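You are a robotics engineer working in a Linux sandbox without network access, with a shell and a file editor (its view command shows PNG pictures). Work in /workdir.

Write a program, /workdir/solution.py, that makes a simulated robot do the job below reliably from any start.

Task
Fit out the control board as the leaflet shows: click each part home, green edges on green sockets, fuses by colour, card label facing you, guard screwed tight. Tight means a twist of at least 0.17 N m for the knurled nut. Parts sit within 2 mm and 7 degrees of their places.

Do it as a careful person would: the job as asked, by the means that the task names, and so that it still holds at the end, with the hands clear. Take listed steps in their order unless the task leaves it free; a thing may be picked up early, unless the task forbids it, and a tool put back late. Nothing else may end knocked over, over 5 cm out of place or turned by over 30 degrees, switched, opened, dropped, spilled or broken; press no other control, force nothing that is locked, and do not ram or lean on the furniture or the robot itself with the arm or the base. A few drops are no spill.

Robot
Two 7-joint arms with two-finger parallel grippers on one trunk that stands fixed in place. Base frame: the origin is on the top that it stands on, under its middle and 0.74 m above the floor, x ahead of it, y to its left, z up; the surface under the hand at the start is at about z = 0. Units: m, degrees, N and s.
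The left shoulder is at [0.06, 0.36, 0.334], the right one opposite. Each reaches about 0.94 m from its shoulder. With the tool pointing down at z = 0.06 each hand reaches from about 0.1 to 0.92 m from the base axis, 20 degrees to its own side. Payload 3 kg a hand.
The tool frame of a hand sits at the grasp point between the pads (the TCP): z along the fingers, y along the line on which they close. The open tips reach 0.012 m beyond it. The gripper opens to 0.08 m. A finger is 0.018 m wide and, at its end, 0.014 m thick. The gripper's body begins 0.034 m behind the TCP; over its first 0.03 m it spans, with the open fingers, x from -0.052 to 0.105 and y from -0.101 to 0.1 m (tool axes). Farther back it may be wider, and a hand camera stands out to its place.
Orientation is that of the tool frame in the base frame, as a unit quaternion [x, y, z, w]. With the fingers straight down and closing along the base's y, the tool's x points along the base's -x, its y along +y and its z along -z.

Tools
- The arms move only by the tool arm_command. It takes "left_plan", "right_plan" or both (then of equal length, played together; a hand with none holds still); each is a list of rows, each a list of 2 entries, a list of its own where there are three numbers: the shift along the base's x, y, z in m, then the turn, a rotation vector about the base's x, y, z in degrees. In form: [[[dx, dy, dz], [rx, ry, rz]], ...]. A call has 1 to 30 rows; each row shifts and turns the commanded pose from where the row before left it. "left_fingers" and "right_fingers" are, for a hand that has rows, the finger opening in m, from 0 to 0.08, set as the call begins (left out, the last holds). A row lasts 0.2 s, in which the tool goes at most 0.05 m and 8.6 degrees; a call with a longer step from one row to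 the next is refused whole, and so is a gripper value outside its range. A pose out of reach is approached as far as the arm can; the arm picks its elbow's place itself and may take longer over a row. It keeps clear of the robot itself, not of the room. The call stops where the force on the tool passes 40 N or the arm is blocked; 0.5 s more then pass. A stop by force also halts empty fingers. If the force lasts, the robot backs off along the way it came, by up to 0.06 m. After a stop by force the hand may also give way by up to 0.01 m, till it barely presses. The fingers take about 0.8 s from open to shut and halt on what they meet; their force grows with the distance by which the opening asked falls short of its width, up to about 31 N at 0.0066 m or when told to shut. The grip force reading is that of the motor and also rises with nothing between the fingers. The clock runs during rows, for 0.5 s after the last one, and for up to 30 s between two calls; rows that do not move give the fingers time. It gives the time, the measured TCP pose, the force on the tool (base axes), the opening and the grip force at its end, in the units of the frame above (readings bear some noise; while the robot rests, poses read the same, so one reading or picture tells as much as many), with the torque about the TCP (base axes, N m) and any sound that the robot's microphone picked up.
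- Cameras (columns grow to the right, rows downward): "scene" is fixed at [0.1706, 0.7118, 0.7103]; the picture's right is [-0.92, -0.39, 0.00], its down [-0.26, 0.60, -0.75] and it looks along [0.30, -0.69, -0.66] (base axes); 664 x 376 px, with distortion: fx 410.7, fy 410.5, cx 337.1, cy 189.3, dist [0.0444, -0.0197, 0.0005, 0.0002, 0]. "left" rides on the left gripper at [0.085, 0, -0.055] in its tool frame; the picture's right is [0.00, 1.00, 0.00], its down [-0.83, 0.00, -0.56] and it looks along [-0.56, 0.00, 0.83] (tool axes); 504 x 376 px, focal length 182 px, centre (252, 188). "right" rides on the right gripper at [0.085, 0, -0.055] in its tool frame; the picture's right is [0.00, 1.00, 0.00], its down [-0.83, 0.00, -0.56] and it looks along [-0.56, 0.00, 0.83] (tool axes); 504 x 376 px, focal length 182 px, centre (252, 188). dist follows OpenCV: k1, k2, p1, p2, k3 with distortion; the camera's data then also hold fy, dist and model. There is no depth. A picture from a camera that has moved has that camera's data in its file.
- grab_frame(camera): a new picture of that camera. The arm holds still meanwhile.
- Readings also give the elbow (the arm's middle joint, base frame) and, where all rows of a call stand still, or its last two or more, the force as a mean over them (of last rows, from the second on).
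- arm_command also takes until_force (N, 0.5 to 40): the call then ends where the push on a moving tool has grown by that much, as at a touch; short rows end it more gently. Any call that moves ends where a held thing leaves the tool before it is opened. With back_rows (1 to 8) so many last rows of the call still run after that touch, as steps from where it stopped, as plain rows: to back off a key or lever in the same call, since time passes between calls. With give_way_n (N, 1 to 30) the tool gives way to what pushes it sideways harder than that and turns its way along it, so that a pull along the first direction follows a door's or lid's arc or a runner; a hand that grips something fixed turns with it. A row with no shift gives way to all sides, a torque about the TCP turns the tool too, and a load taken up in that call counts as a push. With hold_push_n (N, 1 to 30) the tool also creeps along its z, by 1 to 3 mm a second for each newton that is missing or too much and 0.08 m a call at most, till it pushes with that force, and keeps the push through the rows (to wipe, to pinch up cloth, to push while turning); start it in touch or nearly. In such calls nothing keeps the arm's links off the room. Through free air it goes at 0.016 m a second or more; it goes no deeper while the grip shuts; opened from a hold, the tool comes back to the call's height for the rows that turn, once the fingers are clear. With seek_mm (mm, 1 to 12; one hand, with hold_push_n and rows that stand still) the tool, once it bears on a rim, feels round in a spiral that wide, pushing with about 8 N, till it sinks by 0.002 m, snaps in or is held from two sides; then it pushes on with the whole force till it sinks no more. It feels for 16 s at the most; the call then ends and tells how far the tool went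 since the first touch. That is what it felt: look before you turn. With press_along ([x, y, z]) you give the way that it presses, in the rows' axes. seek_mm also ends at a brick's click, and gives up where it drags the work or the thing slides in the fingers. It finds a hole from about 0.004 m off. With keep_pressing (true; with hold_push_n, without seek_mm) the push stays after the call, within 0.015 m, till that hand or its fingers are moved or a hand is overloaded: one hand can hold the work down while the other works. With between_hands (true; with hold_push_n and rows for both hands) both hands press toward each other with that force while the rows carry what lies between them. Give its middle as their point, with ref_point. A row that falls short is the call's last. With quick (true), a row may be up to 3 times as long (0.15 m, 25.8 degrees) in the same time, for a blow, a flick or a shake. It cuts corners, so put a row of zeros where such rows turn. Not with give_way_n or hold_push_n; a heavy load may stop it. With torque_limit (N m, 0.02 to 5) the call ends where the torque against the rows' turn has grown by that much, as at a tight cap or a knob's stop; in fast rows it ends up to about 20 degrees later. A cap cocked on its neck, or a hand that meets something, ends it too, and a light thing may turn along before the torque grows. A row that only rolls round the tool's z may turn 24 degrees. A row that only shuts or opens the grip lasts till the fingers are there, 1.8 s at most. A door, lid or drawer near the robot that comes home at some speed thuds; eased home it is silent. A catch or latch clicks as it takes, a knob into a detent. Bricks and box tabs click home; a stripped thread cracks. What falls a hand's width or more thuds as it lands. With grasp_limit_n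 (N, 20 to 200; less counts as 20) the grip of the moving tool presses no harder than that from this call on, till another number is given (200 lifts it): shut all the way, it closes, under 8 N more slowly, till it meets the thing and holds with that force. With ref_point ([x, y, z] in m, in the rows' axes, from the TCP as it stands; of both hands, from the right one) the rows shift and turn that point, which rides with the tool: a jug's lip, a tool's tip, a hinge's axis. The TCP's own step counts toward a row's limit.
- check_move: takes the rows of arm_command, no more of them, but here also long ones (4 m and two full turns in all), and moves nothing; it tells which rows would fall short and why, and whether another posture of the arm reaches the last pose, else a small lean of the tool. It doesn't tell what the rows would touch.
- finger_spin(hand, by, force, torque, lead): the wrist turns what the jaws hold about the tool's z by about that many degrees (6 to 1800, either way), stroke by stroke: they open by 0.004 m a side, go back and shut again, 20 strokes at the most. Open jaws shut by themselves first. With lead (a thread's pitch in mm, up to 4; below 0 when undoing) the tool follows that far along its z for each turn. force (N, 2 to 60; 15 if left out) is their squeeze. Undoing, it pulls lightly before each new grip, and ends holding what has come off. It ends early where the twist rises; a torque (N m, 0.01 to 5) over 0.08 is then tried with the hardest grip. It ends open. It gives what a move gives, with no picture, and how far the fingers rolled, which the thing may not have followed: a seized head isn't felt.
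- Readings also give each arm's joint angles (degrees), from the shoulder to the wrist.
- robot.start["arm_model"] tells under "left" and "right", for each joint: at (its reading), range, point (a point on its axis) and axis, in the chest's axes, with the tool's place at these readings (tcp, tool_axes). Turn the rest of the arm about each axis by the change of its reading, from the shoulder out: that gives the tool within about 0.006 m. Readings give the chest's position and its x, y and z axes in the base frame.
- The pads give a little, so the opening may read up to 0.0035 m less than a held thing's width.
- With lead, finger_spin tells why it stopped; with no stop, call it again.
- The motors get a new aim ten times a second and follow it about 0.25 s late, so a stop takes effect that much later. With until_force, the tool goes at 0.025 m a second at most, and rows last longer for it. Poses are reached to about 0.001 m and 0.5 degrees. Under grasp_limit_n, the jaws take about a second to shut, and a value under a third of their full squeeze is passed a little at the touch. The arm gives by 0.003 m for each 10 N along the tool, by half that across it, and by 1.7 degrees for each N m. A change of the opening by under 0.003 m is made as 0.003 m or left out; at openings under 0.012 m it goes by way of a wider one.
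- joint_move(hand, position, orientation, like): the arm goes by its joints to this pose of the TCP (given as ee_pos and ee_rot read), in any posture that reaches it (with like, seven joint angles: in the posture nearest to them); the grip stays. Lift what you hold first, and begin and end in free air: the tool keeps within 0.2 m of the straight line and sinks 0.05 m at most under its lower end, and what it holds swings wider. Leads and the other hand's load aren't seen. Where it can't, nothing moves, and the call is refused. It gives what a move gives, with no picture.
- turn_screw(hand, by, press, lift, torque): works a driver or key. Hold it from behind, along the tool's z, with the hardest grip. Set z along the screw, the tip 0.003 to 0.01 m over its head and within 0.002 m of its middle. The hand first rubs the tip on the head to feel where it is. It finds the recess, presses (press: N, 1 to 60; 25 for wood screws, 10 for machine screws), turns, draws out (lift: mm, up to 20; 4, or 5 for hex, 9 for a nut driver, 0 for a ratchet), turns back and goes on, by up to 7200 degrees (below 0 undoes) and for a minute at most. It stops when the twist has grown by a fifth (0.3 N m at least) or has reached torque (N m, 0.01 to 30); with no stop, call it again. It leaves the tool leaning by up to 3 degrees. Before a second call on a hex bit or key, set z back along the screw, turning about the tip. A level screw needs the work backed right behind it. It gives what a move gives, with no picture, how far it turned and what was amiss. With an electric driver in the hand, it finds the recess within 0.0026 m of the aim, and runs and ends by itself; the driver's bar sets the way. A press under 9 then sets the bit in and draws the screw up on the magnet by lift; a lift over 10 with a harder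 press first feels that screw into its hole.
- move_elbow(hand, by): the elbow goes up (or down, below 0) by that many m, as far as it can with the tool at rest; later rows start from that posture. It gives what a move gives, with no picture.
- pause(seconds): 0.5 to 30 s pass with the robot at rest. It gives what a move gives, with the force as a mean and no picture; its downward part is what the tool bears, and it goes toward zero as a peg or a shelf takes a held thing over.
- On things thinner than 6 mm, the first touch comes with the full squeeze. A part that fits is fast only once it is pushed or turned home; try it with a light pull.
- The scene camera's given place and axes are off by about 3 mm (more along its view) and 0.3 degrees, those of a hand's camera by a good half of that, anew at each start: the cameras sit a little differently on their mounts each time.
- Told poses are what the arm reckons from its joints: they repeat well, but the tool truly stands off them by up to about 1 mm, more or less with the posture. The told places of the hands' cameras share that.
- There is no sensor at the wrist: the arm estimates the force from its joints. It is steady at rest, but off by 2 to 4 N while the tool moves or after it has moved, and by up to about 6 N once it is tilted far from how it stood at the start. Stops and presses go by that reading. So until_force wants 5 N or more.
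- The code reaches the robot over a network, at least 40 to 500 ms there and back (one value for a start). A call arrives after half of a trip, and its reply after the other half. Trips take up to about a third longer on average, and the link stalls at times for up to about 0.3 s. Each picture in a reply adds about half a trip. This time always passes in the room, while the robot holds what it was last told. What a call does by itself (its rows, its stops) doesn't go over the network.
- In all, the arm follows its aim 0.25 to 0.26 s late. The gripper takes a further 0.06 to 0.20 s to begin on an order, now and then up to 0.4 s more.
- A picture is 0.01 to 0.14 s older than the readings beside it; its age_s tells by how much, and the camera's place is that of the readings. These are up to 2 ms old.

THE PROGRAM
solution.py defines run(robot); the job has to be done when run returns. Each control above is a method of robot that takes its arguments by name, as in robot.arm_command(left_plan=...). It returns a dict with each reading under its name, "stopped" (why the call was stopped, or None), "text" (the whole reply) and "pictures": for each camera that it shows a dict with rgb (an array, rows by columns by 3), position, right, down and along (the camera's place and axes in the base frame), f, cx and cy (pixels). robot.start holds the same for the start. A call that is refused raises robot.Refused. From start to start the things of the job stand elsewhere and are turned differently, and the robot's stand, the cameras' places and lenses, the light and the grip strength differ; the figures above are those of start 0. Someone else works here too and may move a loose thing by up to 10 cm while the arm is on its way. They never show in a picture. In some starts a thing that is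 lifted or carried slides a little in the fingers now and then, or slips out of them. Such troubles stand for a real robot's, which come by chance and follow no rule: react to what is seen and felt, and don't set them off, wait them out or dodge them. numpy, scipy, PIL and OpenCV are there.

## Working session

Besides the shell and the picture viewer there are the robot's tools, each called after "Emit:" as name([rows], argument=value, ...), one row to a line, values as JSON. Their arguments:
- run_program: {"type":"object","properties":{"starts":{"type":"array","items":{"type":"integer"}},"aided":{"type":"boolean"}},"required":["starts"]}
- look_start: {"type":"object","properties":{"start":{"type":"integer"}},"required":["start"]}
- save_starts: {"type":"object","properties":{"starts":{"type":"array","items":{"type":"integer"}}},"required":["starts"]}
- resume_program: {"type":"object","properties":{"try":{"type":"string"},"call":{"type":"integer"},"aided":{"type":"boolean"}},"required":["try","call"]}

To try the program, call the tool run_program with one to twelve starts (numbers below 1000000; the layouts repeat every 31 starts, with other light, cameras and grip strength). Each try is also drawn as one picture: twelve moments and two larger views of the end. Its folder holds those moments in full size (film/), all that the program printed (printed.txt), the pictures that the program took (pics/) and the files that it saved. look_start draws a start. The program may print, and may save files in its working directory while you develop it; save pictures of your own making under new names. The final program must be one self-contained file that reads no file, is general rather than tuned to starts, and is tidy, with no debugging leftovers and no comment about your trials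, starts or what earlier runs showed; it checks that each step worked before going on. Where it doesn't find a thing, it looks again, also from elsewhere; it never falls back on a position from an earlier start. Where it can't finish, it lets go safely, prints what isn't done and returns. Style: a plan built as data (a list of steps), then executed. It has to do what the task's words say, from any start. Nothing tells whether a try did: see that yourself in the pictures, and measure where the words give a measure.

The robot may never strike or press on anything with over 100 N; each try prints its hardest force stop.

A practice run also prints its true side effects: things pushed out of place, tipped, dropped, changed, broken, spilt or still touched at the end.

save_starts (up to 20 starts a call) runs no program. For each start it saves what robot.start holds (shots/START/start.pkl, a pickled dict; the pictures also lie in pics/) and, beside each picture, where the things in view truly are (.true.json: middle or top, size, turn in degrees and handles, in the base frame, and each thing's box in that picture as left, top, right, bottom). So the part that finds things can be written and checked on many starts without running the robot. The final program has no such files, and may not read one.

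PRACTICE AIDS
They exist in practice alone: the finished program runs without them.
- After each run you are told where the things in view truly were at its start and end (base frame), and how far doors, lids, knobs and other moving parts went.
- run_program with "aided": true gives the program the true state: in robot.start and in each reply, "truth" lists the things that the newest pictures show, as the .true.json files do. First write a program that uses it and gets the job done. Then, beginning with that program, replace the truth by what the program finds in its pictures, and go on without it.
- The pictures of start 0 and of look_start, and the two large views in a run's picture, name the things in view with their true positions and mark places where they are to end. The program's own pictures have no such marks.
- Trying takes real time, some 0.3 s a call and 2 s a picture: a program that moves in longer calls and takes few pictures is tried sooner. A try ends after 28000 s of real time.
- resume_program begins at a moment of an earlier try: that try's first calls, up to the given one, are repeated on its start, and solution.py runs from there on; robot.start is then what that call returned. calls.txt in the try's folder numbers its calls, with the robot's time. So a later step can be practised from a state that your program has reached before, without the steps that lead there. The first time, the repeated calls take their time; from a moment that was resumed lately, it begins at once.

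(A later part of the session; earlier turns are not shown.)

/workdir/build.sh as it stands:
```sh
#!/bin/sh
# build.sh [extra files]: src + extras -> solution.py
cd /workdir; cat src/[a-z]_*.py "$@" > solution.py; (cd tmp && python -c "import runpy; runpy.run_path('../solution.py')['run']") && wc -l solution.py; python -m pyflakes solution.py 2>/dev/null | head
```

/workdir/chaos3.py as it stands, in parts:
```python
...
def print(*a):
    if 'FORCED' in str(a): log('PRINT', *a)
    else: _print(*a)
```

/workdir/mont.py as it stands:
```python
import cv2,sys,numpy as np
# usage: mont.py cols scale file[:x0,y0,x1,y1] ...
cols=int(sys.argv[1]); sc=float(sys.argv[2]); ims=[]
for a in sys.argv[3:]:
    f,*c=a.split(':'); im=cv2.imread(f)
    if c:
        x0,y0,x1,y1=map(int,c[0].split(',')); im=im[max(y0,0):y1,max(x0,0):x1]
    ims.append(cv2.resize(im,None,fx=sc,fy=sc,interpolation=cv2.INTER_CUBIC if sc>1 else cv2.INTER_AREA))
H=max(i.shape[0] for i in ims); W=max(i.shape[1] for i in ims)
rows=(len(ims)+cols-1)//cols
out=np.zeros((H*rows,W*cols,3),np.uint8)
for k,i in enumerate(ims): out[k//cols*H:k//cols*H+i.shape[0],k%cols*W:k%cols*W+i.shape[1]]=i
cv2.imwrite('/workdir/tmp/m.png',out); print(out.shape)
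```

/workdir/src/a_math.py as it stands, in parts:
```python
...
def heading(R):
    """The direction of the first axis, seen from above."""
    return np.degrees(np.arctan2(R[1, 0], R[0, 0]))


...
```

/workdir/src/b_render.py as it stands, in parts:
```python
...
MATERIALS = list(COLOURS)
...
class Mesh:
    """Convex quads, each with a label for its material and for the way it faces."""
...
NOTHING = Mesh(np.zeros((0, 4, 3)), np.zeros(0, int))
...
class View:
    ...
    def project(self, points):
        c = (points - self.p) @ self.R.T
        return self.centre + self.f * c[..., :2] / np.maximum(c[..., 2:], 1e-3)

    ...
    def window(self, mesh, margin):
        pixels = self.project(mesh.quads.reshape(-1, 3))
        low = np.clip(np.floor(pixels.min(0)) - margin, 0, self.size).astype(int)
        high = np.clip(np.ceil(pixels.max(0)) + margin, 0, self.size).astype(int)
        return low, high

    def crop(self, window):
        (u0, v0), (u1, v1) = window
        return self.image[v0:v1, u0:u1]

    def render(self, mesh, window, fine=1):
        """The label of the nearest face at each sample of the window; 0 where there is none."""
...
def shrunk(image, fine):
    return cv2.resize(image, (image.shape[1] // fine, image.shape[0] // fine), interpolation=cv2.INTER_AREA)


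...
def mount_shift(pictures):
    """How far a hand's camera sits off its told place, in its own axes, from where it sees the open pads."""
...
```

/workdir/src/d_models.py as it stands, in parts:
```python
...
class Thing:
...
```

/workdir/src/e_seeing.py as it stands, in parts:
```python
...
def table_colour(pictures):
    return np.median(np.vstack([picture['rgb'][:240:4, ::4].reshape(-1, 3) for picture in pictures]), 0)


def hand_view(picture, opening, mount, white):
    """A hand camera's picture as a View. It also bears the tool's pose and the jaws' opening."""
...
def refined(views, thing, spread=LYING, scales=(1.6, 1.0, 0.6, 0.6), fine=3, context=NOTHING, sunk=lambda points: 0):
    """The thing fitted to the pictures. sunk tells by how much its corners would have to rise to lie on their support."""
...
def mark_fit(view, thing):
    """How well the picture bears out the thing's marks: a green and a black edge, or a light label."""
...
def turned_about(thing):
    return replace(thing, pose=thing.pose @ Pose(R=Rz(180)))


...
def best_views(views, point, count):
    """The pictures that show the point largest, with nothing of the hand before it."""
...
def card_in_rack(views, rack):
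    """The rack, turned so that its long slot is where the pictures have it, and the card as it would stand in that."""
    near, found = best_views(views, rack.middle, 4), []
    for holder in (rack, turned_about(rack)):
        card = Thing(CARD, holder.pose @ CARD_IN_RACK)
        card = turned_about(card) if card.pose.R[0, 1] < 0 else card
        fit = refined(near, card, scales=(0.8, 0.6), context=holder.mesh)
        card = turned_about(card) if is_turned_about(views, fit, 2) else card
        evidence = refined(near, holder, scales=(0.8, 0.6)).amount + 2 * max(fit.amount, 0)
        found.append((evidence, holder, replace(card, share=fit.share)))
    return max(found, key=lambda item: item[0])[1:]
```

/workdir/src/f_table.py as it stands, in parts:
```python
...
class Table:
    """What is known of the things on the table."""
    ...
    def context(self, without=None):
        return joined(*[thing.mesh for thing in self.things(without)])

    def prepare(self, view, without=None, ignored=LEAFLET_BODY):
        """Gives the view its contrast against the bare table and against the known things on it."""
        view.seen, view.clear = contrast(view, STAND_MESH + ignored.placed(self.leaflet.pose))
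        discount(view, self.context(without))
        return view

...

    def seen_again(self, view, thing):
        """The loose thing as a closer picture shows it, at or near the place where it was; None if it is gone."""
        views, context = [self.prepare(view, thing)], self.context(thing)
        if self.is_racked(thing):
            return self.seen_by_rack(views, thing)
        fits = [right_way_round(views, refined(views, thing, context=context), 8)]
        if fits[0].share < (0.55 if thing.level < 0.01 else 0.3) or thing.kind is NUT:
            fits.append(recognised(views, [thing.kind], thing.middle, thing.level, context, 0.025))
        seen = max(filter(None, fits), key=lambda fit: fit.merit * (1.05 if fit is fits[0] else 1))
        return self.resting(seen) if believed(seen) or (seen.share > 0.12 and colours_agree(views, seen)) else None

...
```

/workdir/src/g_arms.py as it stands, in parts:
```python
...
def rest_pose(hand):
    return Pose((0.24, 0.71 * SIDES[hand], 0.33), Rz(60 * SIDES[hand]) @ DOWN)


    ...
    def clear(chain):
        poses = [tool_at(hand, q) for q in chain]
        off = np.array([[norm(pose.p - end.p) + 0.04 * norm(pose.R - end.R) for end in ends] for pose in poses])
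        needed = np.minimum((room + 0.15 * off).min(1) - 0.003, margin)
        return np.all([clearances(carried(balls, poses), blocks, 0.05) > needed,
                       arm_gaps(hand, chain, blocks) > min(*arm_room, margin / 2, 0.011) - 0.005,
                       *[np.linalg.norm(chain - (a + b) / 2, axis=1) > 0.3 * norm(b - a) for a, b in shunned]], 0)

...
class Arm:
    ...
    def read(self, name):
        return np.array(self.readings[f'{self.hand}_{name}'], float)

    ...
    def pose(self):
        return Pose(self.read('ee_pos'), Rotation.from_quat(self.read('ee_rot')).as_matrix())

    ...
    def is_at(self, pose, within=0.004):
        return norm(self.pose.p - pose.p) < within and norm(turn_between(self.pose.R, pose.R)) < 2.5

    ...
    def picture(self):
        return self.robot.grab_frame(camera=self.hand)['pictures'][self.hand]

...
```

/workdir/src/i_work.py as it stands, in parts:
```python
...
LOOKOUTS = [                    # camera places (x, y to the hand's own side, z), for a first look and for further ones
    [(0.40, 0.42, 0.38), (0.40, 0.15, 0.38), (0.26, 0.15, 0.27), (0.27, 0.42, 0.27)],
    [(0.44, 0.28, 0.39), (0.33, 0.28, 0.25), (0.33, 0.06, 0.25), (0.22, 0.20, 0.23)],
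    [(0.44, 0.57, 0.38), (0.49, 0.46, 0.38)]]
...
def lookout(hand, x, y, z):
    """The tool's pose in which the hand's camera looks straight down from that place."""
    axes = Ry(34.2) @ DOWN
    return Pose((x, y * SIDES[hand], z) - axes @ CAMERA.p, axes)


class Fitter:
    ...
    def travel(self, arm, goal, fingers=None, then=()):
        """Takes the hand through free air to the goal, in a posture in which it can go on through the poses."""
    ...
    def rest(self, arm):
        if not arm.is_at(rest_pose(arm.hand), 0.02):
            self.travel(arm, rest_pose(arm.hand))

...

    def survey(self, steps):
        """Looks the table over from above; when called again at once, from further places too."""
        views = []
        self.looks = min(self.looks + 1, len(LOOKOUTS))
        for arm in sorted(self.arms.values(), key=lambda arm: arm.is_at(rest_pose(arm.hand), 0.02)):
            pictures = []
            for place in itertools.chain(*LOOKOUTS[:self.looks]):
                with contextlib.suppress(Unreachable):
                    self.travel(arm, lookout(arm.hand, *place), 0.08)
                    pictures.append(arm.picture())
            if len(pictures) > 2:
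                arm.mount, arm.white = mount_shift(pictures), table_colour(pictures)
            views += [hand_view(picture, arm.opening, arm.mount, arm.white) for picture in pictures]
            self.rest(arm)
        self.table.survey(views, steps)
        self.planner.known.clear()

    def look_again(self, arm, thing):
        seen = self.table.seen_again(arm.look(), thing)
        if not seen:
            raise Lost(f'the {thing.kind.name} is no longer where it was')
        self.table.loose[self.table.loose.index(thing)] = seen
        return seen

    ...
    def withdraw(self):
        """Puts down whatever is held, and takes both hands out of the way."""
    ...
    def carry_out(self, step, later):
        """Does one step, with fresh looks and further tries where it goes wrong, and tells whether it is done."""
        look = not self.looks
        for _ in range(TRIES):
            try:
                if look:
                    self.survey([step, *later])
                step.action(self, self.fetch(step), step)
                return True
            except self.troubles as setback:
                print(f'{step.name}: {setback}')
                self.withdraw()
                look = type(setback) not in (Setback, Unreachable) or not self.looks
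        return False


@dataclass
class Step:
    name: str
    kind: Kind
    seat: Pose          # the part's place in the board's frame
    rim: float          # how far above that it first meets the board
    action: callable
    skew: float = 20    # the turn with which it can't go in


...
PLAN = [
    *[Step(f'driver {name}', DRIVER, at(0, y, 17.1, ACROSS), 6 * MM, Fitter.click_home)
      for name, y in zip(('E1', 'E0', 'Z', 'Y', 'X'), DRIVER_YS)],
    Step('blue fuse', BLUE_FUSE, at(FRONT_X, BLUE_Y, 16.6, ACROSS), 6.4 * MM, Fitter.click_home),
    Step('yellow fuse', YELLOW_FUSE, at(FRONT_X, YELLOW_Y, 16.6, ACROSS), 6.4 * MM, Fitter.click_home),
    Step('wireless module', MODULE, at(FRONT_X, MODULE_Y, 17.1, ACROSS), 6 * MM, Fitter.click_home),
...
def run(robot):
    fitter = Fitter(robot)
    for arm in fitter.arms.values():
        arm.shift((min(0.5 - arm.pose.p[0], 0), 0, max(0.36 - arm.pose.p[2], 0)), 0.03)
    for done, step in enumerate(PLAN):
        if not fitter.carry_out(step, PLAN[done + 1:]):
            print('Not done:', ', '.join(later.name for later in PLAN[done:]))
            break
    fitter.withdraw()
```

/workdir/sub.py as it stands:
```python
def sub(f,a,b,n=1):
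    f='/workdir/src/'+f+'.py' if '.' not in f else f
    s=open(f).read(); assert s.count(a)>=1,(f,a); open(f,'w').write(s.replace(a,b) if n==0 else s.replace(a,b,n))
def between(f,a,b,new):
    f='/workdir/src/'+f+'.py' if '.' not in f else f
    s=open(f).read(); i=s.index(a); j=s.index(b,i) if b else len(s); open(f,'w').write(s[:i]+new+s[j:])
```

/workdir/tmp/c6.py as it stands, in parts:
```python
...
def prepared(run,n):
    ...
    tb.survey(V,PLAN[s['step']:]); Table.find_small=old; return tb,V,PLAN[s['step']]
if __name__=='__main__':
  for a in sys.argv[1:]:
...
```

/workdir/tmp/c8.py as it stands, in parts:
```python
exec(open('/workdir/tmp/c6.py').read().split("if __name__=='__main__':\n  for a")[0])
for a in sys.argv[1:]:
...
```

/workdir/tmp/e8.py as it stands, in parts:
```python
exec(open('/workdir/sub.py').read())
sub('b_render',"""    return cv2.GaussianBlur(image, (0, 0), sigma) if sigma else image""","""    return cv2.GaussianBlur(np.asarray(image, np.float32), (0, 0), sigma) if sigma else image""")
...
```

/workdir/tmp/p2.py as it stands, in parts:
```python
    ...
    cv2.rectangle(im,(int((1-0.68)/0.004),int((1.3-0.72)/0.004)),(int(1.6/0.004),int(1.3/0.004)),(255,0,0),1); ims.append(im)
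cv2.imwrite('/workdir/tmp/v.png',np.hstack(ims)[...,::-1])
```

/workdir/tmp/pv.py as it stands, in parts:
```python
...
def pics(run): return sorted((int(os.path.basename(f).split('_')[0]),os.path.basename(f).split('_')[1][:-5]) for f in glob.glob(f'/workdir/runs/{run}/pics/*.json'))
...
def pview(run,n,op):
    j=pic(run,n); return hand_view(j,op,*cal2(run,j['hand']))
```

View /workdir/runs/049_start388/film.png

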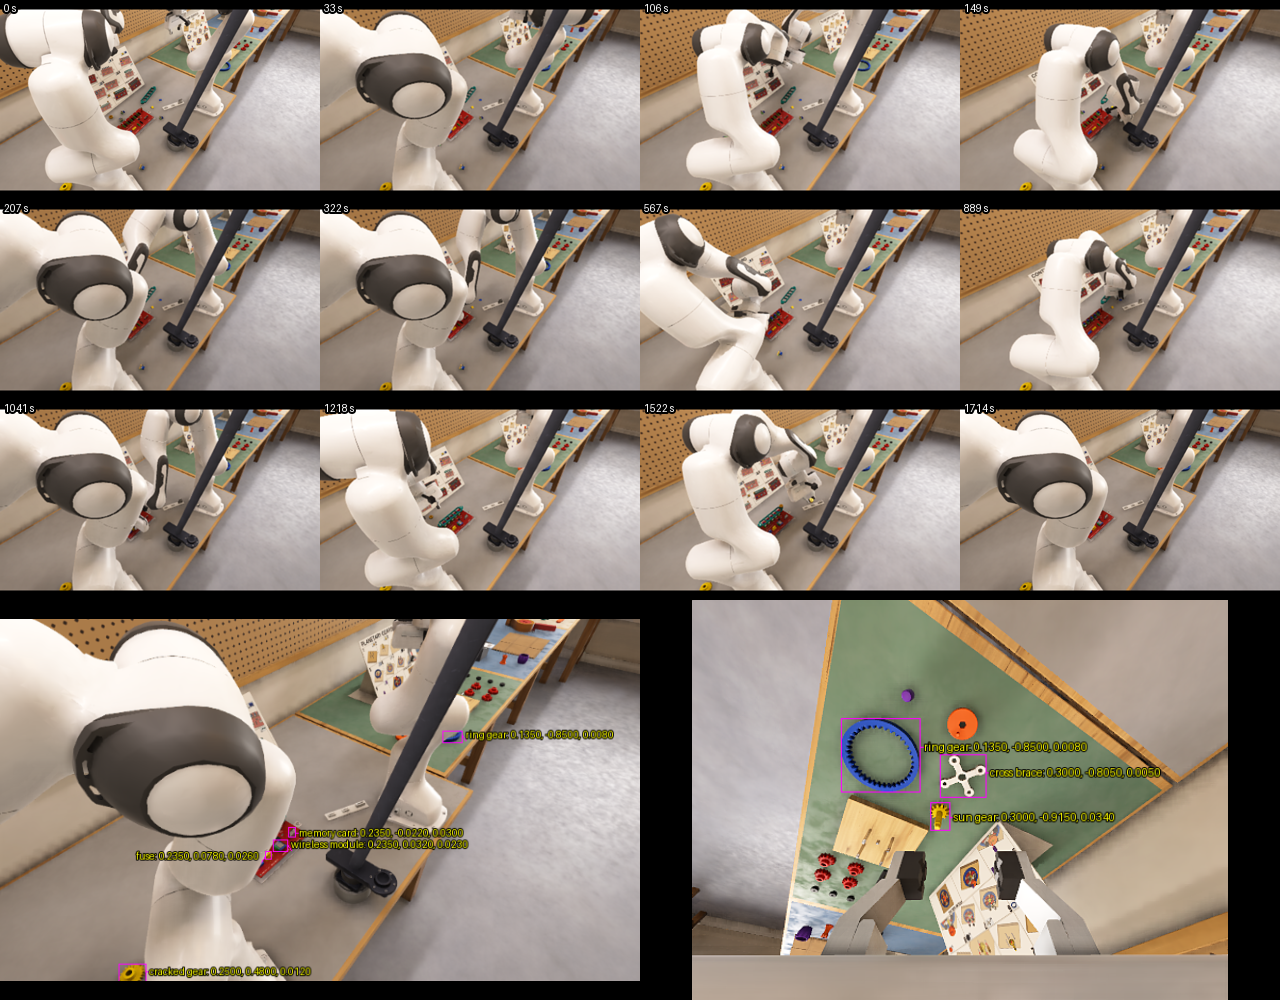

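```bash
cd /workdir && python mont.py 3 1 $(for s in 384 386 388; do ls runs/049_start$s/pics/*.png | sort -t/ -k4 -n | tail -1; done) $(for s in 384 386 388; do ls runs/049_start$s/pics/*.png | sort -t/ -k4 -n | tail -3 | head -1; done); for s in 384 388; do tail -42 runs/049_start$s/calls.txt | awk '{printf "%s ", $2}'; echo; done
```

```text
(752, 1512, 3)
1479.9 1482.9 1484.9 1488.0 1489.0 1490.4 1491.6 1492.8 1493.9 1494.9 1496.3 1497.5 1498.7 1499.8 1500.8 1502.0 1504.0 1505.1 1507.2 1508.2 1509.3 1511.3 1512.5 1514.5 1515.4 1516.8 1518.7 1519.9 1522.0 1522.9 1524.3 1526.3 1528.1 1530.1 1531.1 1532.5 1534.5 1535.6 1537.2 1540.1 1542.7 1544.2 
1656.1 1658.9 1660.4 1663.2 1664.2 1665.4 1666.2 1667.2 1668.0 1668.8 1670.0 1671.0 1672.0 1672.9 1673.7 1674.8 1676.8 1678.2 1680.0 1680.8 1682.0 1683.9 1684.9 1686.8 1687.5 1688.5 1690.5 1692.0 1693.8 1694.6 1695.8 1697.7 1698.9 1700.7 1701.5 1702.8 1704.6 1706.4 1707.8 1709.9 1711.8 1714.0 
```

View /workdir/tmp/m.png

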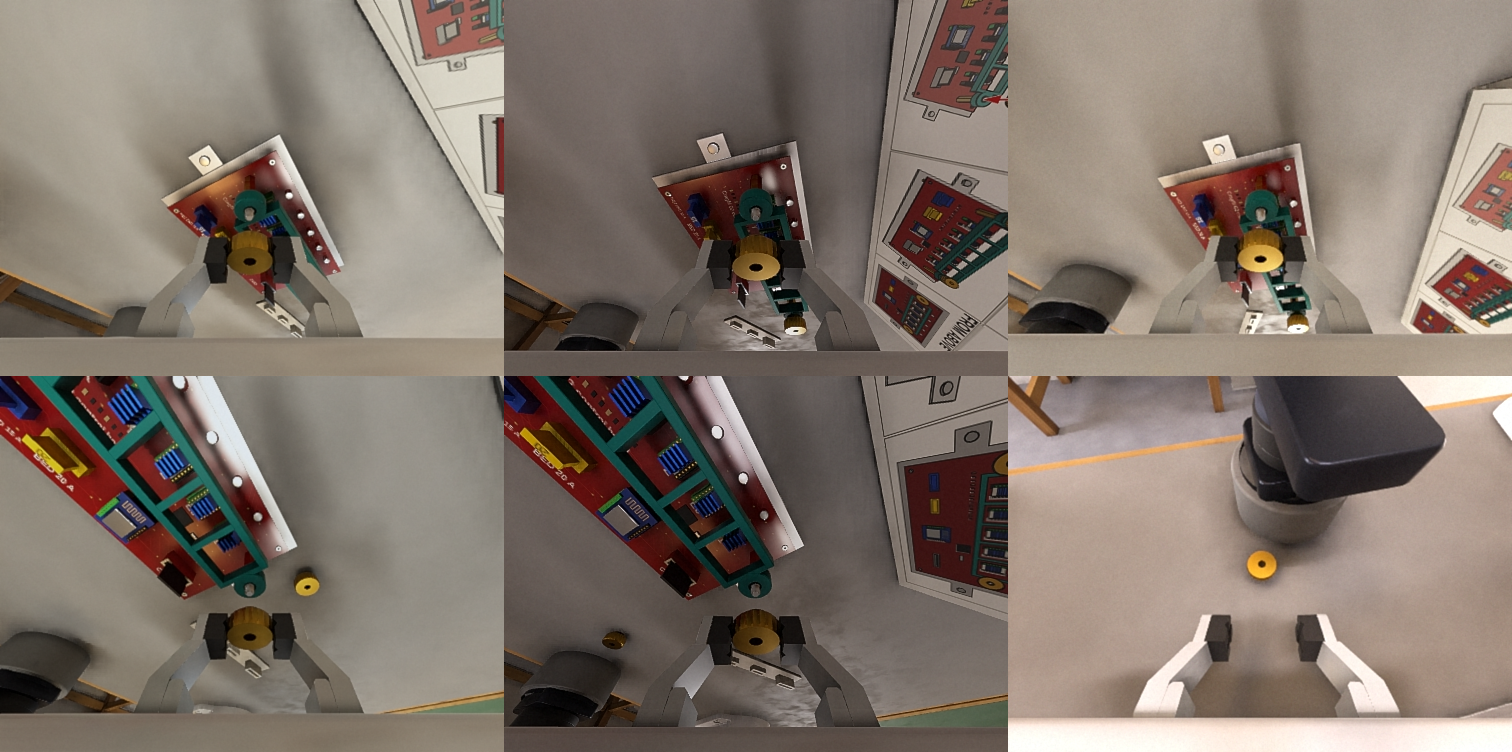

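```bash
cd /workdir && ls runs/049_start382/pics/*.png | sed 's/.*\///; s/.png//' | sort -n | tr '\n' ' '; cat tmp/pv.py | head -30; grep -v -E "s (arm_command|joint_move|check_move|grab_frame)$" runs/049_start382/calls.txt | head
```

```text
000_left 000_right 000_scene 005_left 008_left 011_left 014_left 019_right 023_right 025_right 029_right 041_right 051_right 059_left 075_left 096_left 106_left 114_right 131_right 154_right 168_right 175_left 189_left 219_right 244_left 256_left 263_right 279_right 299_right 324_left 327_left 341_left 343_left 345_left 348_left 350_left 352_left 354_left 356_left 363_right 365_right 367_right 369_right 372_right 374_right 376_right 378_right 389_left 400_left 406_right 422_right 446_left 458_left 464_right 478_right 504_left 527_left 538_left 544_right 558_right 581_right 605_right 615_right 639_left 650_left 668_left 685_left 717_left 719_left 721_left 723_left 725_left 727_left 729_left 732_left 734_left 736_left 742_right 744_right 746_right 748_right 750_right 752_right 754_right 756_right 758_right 760_right 769_left 778_left 784_right 799_right 825_left 833_left 848_right 860_right 959_right 977_right 986_right exec(open('/workdir/dev.py').read())
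import os
def pics(run): return sorted((int(os.path.basename(f).split('_')[0]),os.path.basename(f).split('_')[1][:-5]) for f in glob.glob(f'/workdir/runs/{run}/pics/*.json'))
def pic(run,n):
    f=glob.glob(f'/workdir/runs/{run}/pics/{n:03d}_*.json')[0]; j=json.load(open(f)); j['rgb']=cv2.imread(f[:-4]+'png')[:,:,::-1]; j['hand']=f.split('_')[-1][:-5]; j['position']=np.array(j['position']); return j
@functools.lru_cache(None)
def cal2(run,h):
    P=[pic(run,n) for n,c in pics(run) if c==h and n>0][:4]; return mount_shift(P),table_colour(P)
def pview(run,n,op):
    j=pic(run,n); return hand_view(j,op,*cal2(run,j['hand']))
```

```bash
cd /workdir && python mont.py 4 2 $(for n in 639_left 650_left 668_left 685_left 769_left 778_left 784_right 799_right; do echo runs/049_start382/pics/$n.png:162,130,342,330; done)
```

```text
(800, 1440, 3)
```

View /workdir/tmp/m.png

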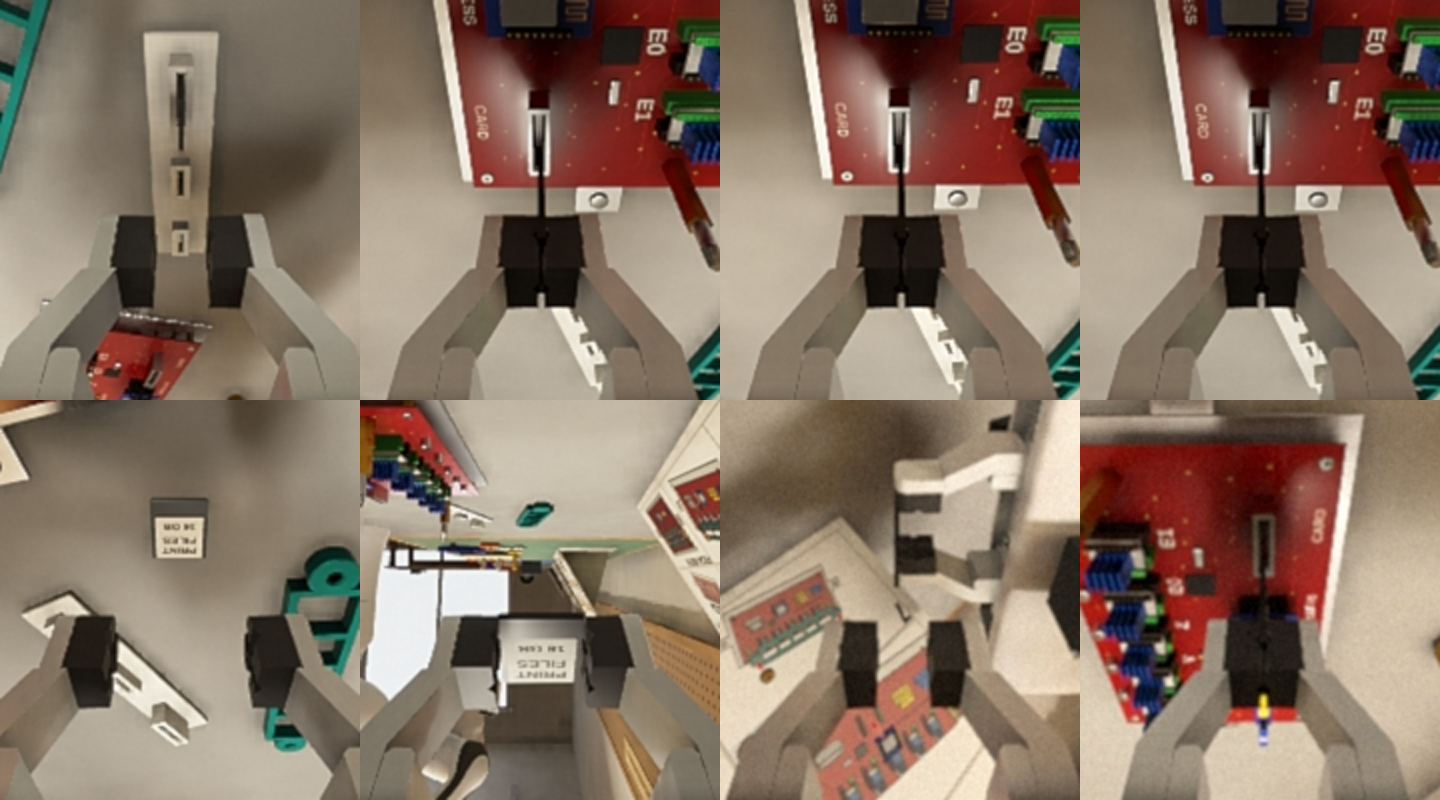

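```bash
cd /workdir && cat > tmp/x.py <<'E'
exec(open('/workdir/tmp/pv.py').read())
def first(run):
    P=[(n,c) for n,c in pics(run) if n>0][:8]
    V=[pview(run,n,0.08) for n,c in P]; tb=Table(); old=Table.find_small; Table.find_small=lambda *a:None; tb.first_views=[1]
    tb.survey(V,PLAN); Table.find_small=old; return tb,V
ita=is_turned_about
def is_turned_about(views,thing,ev):
    d=[mark_fit(v,turned_about(thing))-mark_fit(v,thing) for v in views]
    if thing.share>0.2: print('   ',(thing.middle*1e3).round(1),round(heading(thing.pose.R)),'s%.2f'%thing.share,np.round(d,1),'sum %.1f'%sum(d),flush=True)
    return sum(d)>ev
for run in sys.argv[1:]:
    run=run.replace('_','_start'); tb,V=first(run); print(run,end='')
    rack,card=card_in_rack(V,tb.rack)
    if len(sys.argv)==2:
        ims=[]
        for v in V:
            u,w=v.project(card.middle).astype(int); im=cv2.copyMakeBorder(v.image,400,400,400,400,0)[max(0,w+400-20):w+400+20,max(0,u+400-20):u+400+20]
            ims.append(cv2.resize(im,(240,240),interpolation=cv2.INTER_CUBIC) if im.size else np.zeros((240,240,3),np.float32))
        cv2.imwrite('/workdir/tmp/v.png',(np.vstack([np.hstack(ims[:4]),np.hstack(ims[4:])])[...,::-1]*150).clip(0,255))
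E
./py tmp/x.py 049_382; sed -n '/^def mark_fit/,/^def turned_about/p' src/e_seeing.py
```

```text
049_start382    [ 336.8 -222.5   20. ] -75 s0.77 [ 0.  -2.5  0.   0.   0.5  0.6  1.3  4.8] sum 4.6
def mark_fit(view, thing):
    """How well the picture bears out the thing's marks: a green and a black edge, or a light label."""
    mesh = thing.mesh
    window = view.window(mesh, 1)
    if (window[1] - window[0]).min() < 3:
        return 0.0
    materials = view.render(mesh + Mesh(view.blocker.quads, 0 * view.blocker.labels), window, 2) // 6
    red, green, blue = view.crop(window).transpose(2, 0, 1)
    if thing.kind is CARD:
        wanted, seen = np.float32(materials == MATERIALS.index('label')), green - 0.7
    else:
        wanted = np.isin(materials, GREENS) - np.float32(materials == MATERIALS.index('black'))
        seen = (green - np.maximum(red, blue)) / (green + 0.1) - 0.15
    return float((shrunk(wanted, 2) * seen.clip(-0.15, 0.15)).sum())


def turned_about(thing):[ WARN:0@15.911] global loadsave.cpp:1063 imwrite_ Unsupported depth image for selected encoder is fallbacked to CV_8U.
```

View /workdir/tmp/v.png

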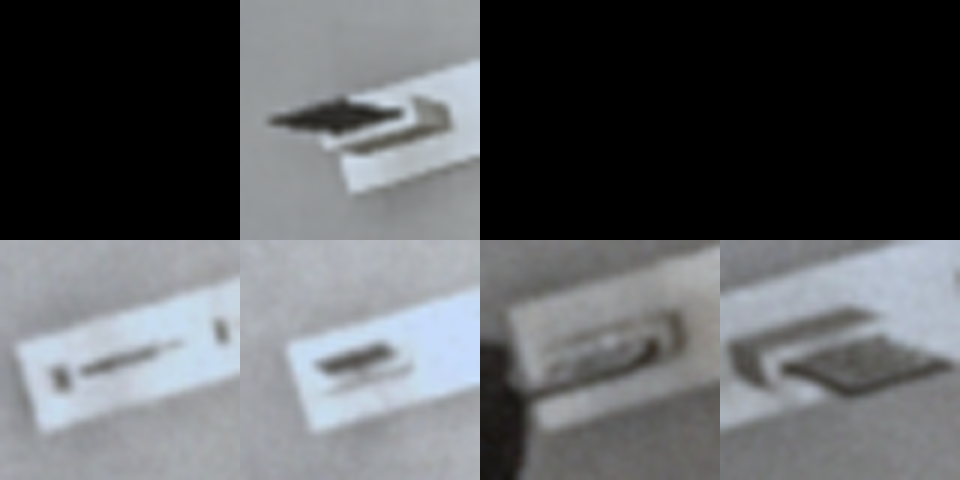

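```bash
cd /workdir && cat > tmp/x.py <<'E'
exec(open('/workdir/tmp/pv.py').read())
def first(run):
    P=[(n,c) for n,c in pics(run) if n>0][:8]
    V=[pview(run,n,0.08) for n,c in P]; tb=Table(); old=Table.find_small; Table.find_small=lambda *a:None; tb.first_views=[1]
    tb.survey(V,PLAN); Table.find_small=old; return tb,V
def px(view,thing,ctx):
    mesh=thing.mesh; window=view.window(mesh,1)
    if (window[1]-window[0]).min()<3: return np.zeros(0),np.zeros(0)
    b=view.blocker+ctx
    m=view.render(mesh+Mesh(b.quads,0*b.labels),window,2)//6
    w=shrunk(np.float32(m==MATERIALS.index('label')),2); g=view.crop(window)[...,1]
    return w[w>0],g[w>0]
for run in sys.argv[1:]:
    run=os.path.basename(run)
    try:
        tb,V=first(run); rack,card=card_in_rack(V,tb.rack)
    except Exception as e: print(run,'err',e); continue
    card=turned_about(card) if card.pose.R[0,1]<0 else card
    fit=refined(best_views(V,rack.middle,4),card,scales=(0.8,0.6),context=rack.mesh); o=run[-7:]
    for ctx in (NOTHING,rack.mesh):
        A=[np.hstack(x) for x in zip(*[px(v,fit,ctx) for v in V])]; B=[np.hstack(x) for x in zip(*[px(v,turned_about(fit),ctx) for v in V])]
        for th in (0.7,0.55,0.45): o+=' %6.1f'%((B[0]*(B[1]-th).clip(-.15,.15)).sum()-(A[0]*(A[1]-th).clip(-.15,.15)).sum())
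        o+=' |'
    md=lambda A:'%.2f/%d'%(np.median(A[1][A[0]>.9]) if (A[0]>.9).any() else 0,A[0].sum())
    print(o,'label',md(A),'back',md(B),flush=True)
E
(./py tmp/x.py runs/049* runs/048* > tmp/o1.txt 2>&1 &  ./py tmp/x.py runs/043* runs/041* > tmp/o2.txt 2>&1; wait); cat tmp/o1.txt tmp/o2.txt
```

```text
tart382    4.6  -13.2  -19.9 |    5.5  -10.1  -16.5 | label 0.63/139 back 0.54/73
tart383  -31.9  -21.1  -13.9 |  -40.8  -32.3  -25.5 | label 0.00/0 back 0.29/346
tart384  -12.7   -3.4    2.8 |  -16.1   -8.3   -2.8 | label 0.00/0 back 0.32/193
tart385  -60.0  -58.2  -52.6 |  -64.4  -62.8  -57.9 | label 0.85/80 back 0.21/410
tart386  -22.7  -17.6  -10.8 |  -25.4  -21.7  -15.3 | label 1.03/91 back 0.44/219
tart387  -18.7   -6.2    3.7 |  -22.8  -11.4   -1.7 | label 0.00/0 back 0.40/198
tart388  -35.2  -24.7  -18.3 |  -42.2  -34.3  -28.9 | label 0.00/0 back 0.23/316
tart389  -77.6  -70.1  -62.3 |  -91.8  -88.2  -82.4 | label 0.00/0 back 0.19/632
tart390  -69.4  -57.0  -47.2 |  -77.3  -72.4  -65.2 | label 0.00/0 back 0.21/581
tart391  -59.9  -49.1  -33.6 |  -65.7  -59.4  -46.4 | label 0.00/0 back 0.24/465
tart413  -24.2  -21.0  -17.7 |  -23.3  -20.4  -17.2 | label 1.04/148 back 0.57/71
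tart415   -4.0    5.4   11.6 |   -9.5   -0.4    5.7 | label 0.00/0 back 0.38/198
tart416  -50.8  -47.2  -39.6 |  -57.0  -55.8  -49.2 | label 0.76/88 back 0.23/378
tart417  -28.7  -21.6  -11.6 |  -32.4  -25.6  -15.6 | label 0.89/69 back 0.37/219
tart419  -34.6  -24.0  -16.5 |  -41.0  -32.7  -25.8 | label 0.00/0 back 0.25/317
tart425  -15.3   -9.6   -2.5 |  -17.6  -12.7   -6.3 | label 0.00/9 back 0.34/150
tart426  -19.3  -10.2   -2.6 |  -25.8  -17.2   -9.8 | label 0.82/30 back 0.28/203
tart429  -67.8  -53.1  -31.8 |  -78.3  -66.7  -47.0 | label 0.00/0 back 0.30/552
tart430   -8.7   -0.7    4.3 |  -11.0   -4.4    0.1 | label 0.00/0 back 0.32/160
tart433  -64.1  -53.6  -43.7 |  -71.2  -64.8  -56.7 | label 1.05/38 back 0.20/484
tart310  -17.6   -2.8    7.6 |  -21.7   -8.2    2.1 | label 0.98/21 back 0.48/208
tart311  -78.6  -74.5  -69.7 |  -77.5  -75.6  -72.9 | label 0.00/0 back 0.26/528
tart312   -8.3   -4.4    1.0 |  -10.4   -7.3   -2.0 | label 0.00/25 back 0.40/115
tart313  -10.9    4.2   13.1 |  -16.1   -2.5    6.1 | label 0.00/0 back 0.48/203
tart314  -93.5  -82.9  -69.7 | -104.0  -98.8  -87.8 | label 0.00/0 back 0.20/744
tart315  -46.4  -38.3  -26.8 |  -55.9  -49.9  -39.5 | label 0.00/0 back 0.26/410
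tart316  -51.6  -42.1  -34.4 |  -62.5  -55.9  -49.0 | label 0.00/0 back 0.20/493
tart317  -15.8   -6.9    1.0 |  -19.9  -11.8   -4.5 | label 0.00/0 back 0.34/223
tart318  -10.4   -6.2   -1.1 |  -14.0   -9.9   -4.7 | label 0.92/21 back 0.36/149
tart319  -17.3   -3.8    7.2 |  -22.9  -11.4   -0.7 | label 0.00/8 back 0.42/237
tart279  -14.4   -4.1    4.7 |  -16.7   -7.6    0.5 | label 0.83/22 back 0.46/232
tart280  -58.2  -46.8  -37.4 |  -70.1  -62.5  -54.2 | label 0.00/0 back 0.22/531
tart282  -19.0  -13.3   -6.7 |  -19.8  -14.9   -8.6 | label 0.00/0 back 0.34/198
tart284  -46.2  -40.5  -29.6 |  -54.9  -51.1  -41.2 | label 0.00/0 back 0.25/397
tart288  -28.1  -16.8   -5.0 |  -29.5  -19.8   -9.2 | label 0.00/10 back 0.36/247
tart292  -59.0  -60.2  -54.0 |  -63.8  -66.4  -61.0 | label 0.78/87 back 0.22/401
tart294  -17.2   -7.1    2.4 |  -22.3  -12.6   -3.2 | label 0.00/0 back 0.40/211
tart296  -68.1  -57.3  -47.8 |  -86.5  -79.3  -70.9 | label 0.00/0 back 0.21/645
tart299  -15.7  -16.6  -11.6 |  -16.0  -17.7  -13.8 | label 0.51/38 back 0.36/141
tart301  -15.8  -11.8   -5.8 |  -16.2  -13.0   -7.5 | label 0.00/8 back 0.38/147
tart305  -54.8  -42.7  -26.9 |  -68.8  -57.4  -42.1 | label 0.00/0 back 0.29/547
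tart309  -54.5  -49.9  -46.7 |  -62.4  -63.4  -61.5 | label 0.65/45 back 0.21/476
```

```bash
cd /workdir && cat > tmp/e1.py <<'E'
exec(open('/workdir/sub.py').read())
sub('e_seeing','is_turned_about(views, fit, 2) else card','is_turned_about(views, fit, 15) else card')
between('i_work','    def survey(self, steps):','    def look_again(','''    def views_from(self, places):
        """The pictures that each hand in turn takes from those lookouts."""
        views = []
        for arm in sorted(self.arms.values(), key=lambda arm: arm.is_at(rest_pose(arm.hand), 0.02)):
            pictures = []
            for place in places:
                with contextlib.suppress(Unreachable):
                    self.travel(arm, lookout(arm.hand, *place), 0.08)
                    pictures.append(arm.picture())
            if len(pictures) > 2:
                arm.mount, arm.white = mount_shift(pictures), table_colour(pictures)
            views += [hand_view(picture, arm.opening, arm.mount, arm.white) for picture in pictures]
            self.rest(arm)
        return views

    def survey(self, steps):
        """Looks the table over from above; when called again, from further places too."""
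        self.looks = min(self.looks + 1, len(LOOKOUTS))
        self.table.survey(self.views_from(sum(LOOKOUTS[:self.looks], [])), steps)
        self.planner.known.clear()

''')
sub('i_work','''                look = type(setback) not in (Setback, Unreachable) or not self.looks
        return False
''','''                look = type(setback) not in (Setback, Unreachable) or not self.looks
        return False

    def check_over(self, steps):
        """Takes a last look at the board, and reports the steps whose parts don't show in their places."""
        try:
            views = [self.table.prepare(view) for view in self.views_from(LOOKOUTS[0])]
            for step, thing in zip(steps, self.table.seated):
                if not self.table.is_seen(views, thing):
                    print('Not seen in its place:', step.name)
        except self.troubles as setback:
            print('No last look:', setback)
''')
sub('i_work','''            break
    fitter.withdraw()
''','''            break
    else:
        fitter.check_over(PLAN)
    fitter.withdraw()
''')
sub('f_table','''    def seen_again(self, view, thing):''','''    def is_seen(self, views, thing):
        """Whether the pictures are better explained with the thing in its place than without it."""
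        return refined(best_views(views, thing.middle, 4), thing, (1, 1, 1, 1), context=self.context(thing)).share > 0

    def seen_again(self, view, thing):''')
E
python tmp/e1.py; ./build.sh; cat > tmp/x.py <<'E'
exec(open('/workdir/tmp/c6.py').read().split("if __name__")[0])
for a in sys.argv[1:]:
    run,n=a.split(':'); run=run.replace('_','_start'); tb,V,step=prepared(run,int(n)); h=len(V)//2; V=V[:4]+V[h:h+4]
    tb.seated=[Thing(st.kind,tb.board.pose@st.seat) for st in PLAN]
    print(a,step.name,len(V),' '.join('%.2f'%refined(best_views(V,t.middle,4),t,(1,1,1,1),context=tb.context(t)).share for t in tb.seated),flush=True)
E
(./py tmp/x.py 048_433:1145 048_426:585 > tmp/o1.txt 2>&1 & ./py tmp/x.py 048_419:683 046_361:1020 > tmp/o2.txt 2>&1; wait); cat tmp/o1.txt tmp/o2.txt
```

```text
2339 solution.py
048_433:1145 left nut 8 0.30 0.36 0.43 0.25 0.35 0.20 0.58 0.72 0.56 0.51 0.81 -0.77
048_426:585 right nut 8 0.37 0.44 0.41 0.31 0.38 0.20 0.58 0.72 0.46 0.60 -1.38 -0.94
048_419:683 left nut 8 0.37 0.30 0.45 0.51 0.51 0.32 0.49 0.75 0.59 0.66 0.83 -1.81
046_361:1020 right nut 8 0.29 0.31 0.45 0.32 0.44 0.52 0.60 0.64 0.55 0.62 -0.96 -2.02
```

```bash
cd /workdir && ls && wc -l solution.py && python -c "import ast;ast.parse(open('solution.py').read())" && grep -n "open(\|np.save\|imwrite\|truth" solution.py | head; diff <(./build.sh >/dev/null 2>&1; cat solution.py) runs/049_start382/solution.py | head -120
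```

```text
__pycache__
base.py
build.sh
cal.py
chaos.py
chaos2.py
chaos3.py
cond.py
dev.py
ev.sh
exp_nut.py
hook.py
lg.sh
meas.py
mont.py
pics
py
rb.py
resume.py
resume2.py
runs
sh.sh
shots
slips.py
solution.py
src
src_bak_039
src_bak_041
src_bak_043
src_bak_047
src_bak_049
src_v1
start0
sub.py
tmp
weird.py
2339 solution.py
1005c1005
<         card = turned_about(card) if is_turned_about(views, fit, 15) else card
---
>         card = turned_about(card) if is_turned_about(views, fit, 2) else card
1188,1191d1187
<     def is_seen(self, views, thing):
<         """Whether the pictures are better explained with the thing in its place than without it."""
<         return refined(best_views(views, thing.middle, 4), thing, (1, 1, 1, 1), context=self.context(thing)).share > 0
< 
1964,1965c1960,1961
<     def views_from(self, places):
<         """The pictures that each hand in turn takes from those lookouts."""
---
>     def survey(self, steps):
>         """Looks the table over from above; when called again at once, from further places too."""
1966a1963
>         self.looks = min(self.looks + 1, len(LOOKOUTS))
1969c1966
<             for place in places:
---
>             for place in itertools.chain(*LOOKOUTS[:self.looks]):
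1977,1982c1974
<         return views
< 
<     def survey(self, steps):
<         """Looks the table over from above; when called again, from further places too."""
<         self.looks = min(self.looks + 1, len(LOOKOUTS))
<         self.table.survey(self.views_from(sum(LOOKOUTS[:self.looks], [])), steps)
---
>         self.table.survey(views, steps)
2296,2305d2287
<     def check_over(self, steps):
<         """Takes a last look at the board, and reports the steps whose parts don't show in their places."""
<         try:
<             views = [self.table.prepare(view) for view in self.views_from(LOOKOUTS[0])]
<             for step, thing in zip(steps, self.table.seated):
<                 if not self.table.is_seen(views, thing):
<                     print('Not seen in its place:', step.name)
<         except self.troubles as setback:
<             print('No last look:', setback)
< 
2337,2338d2318
<     else:
<         fitter.check_over(PLAN)
```

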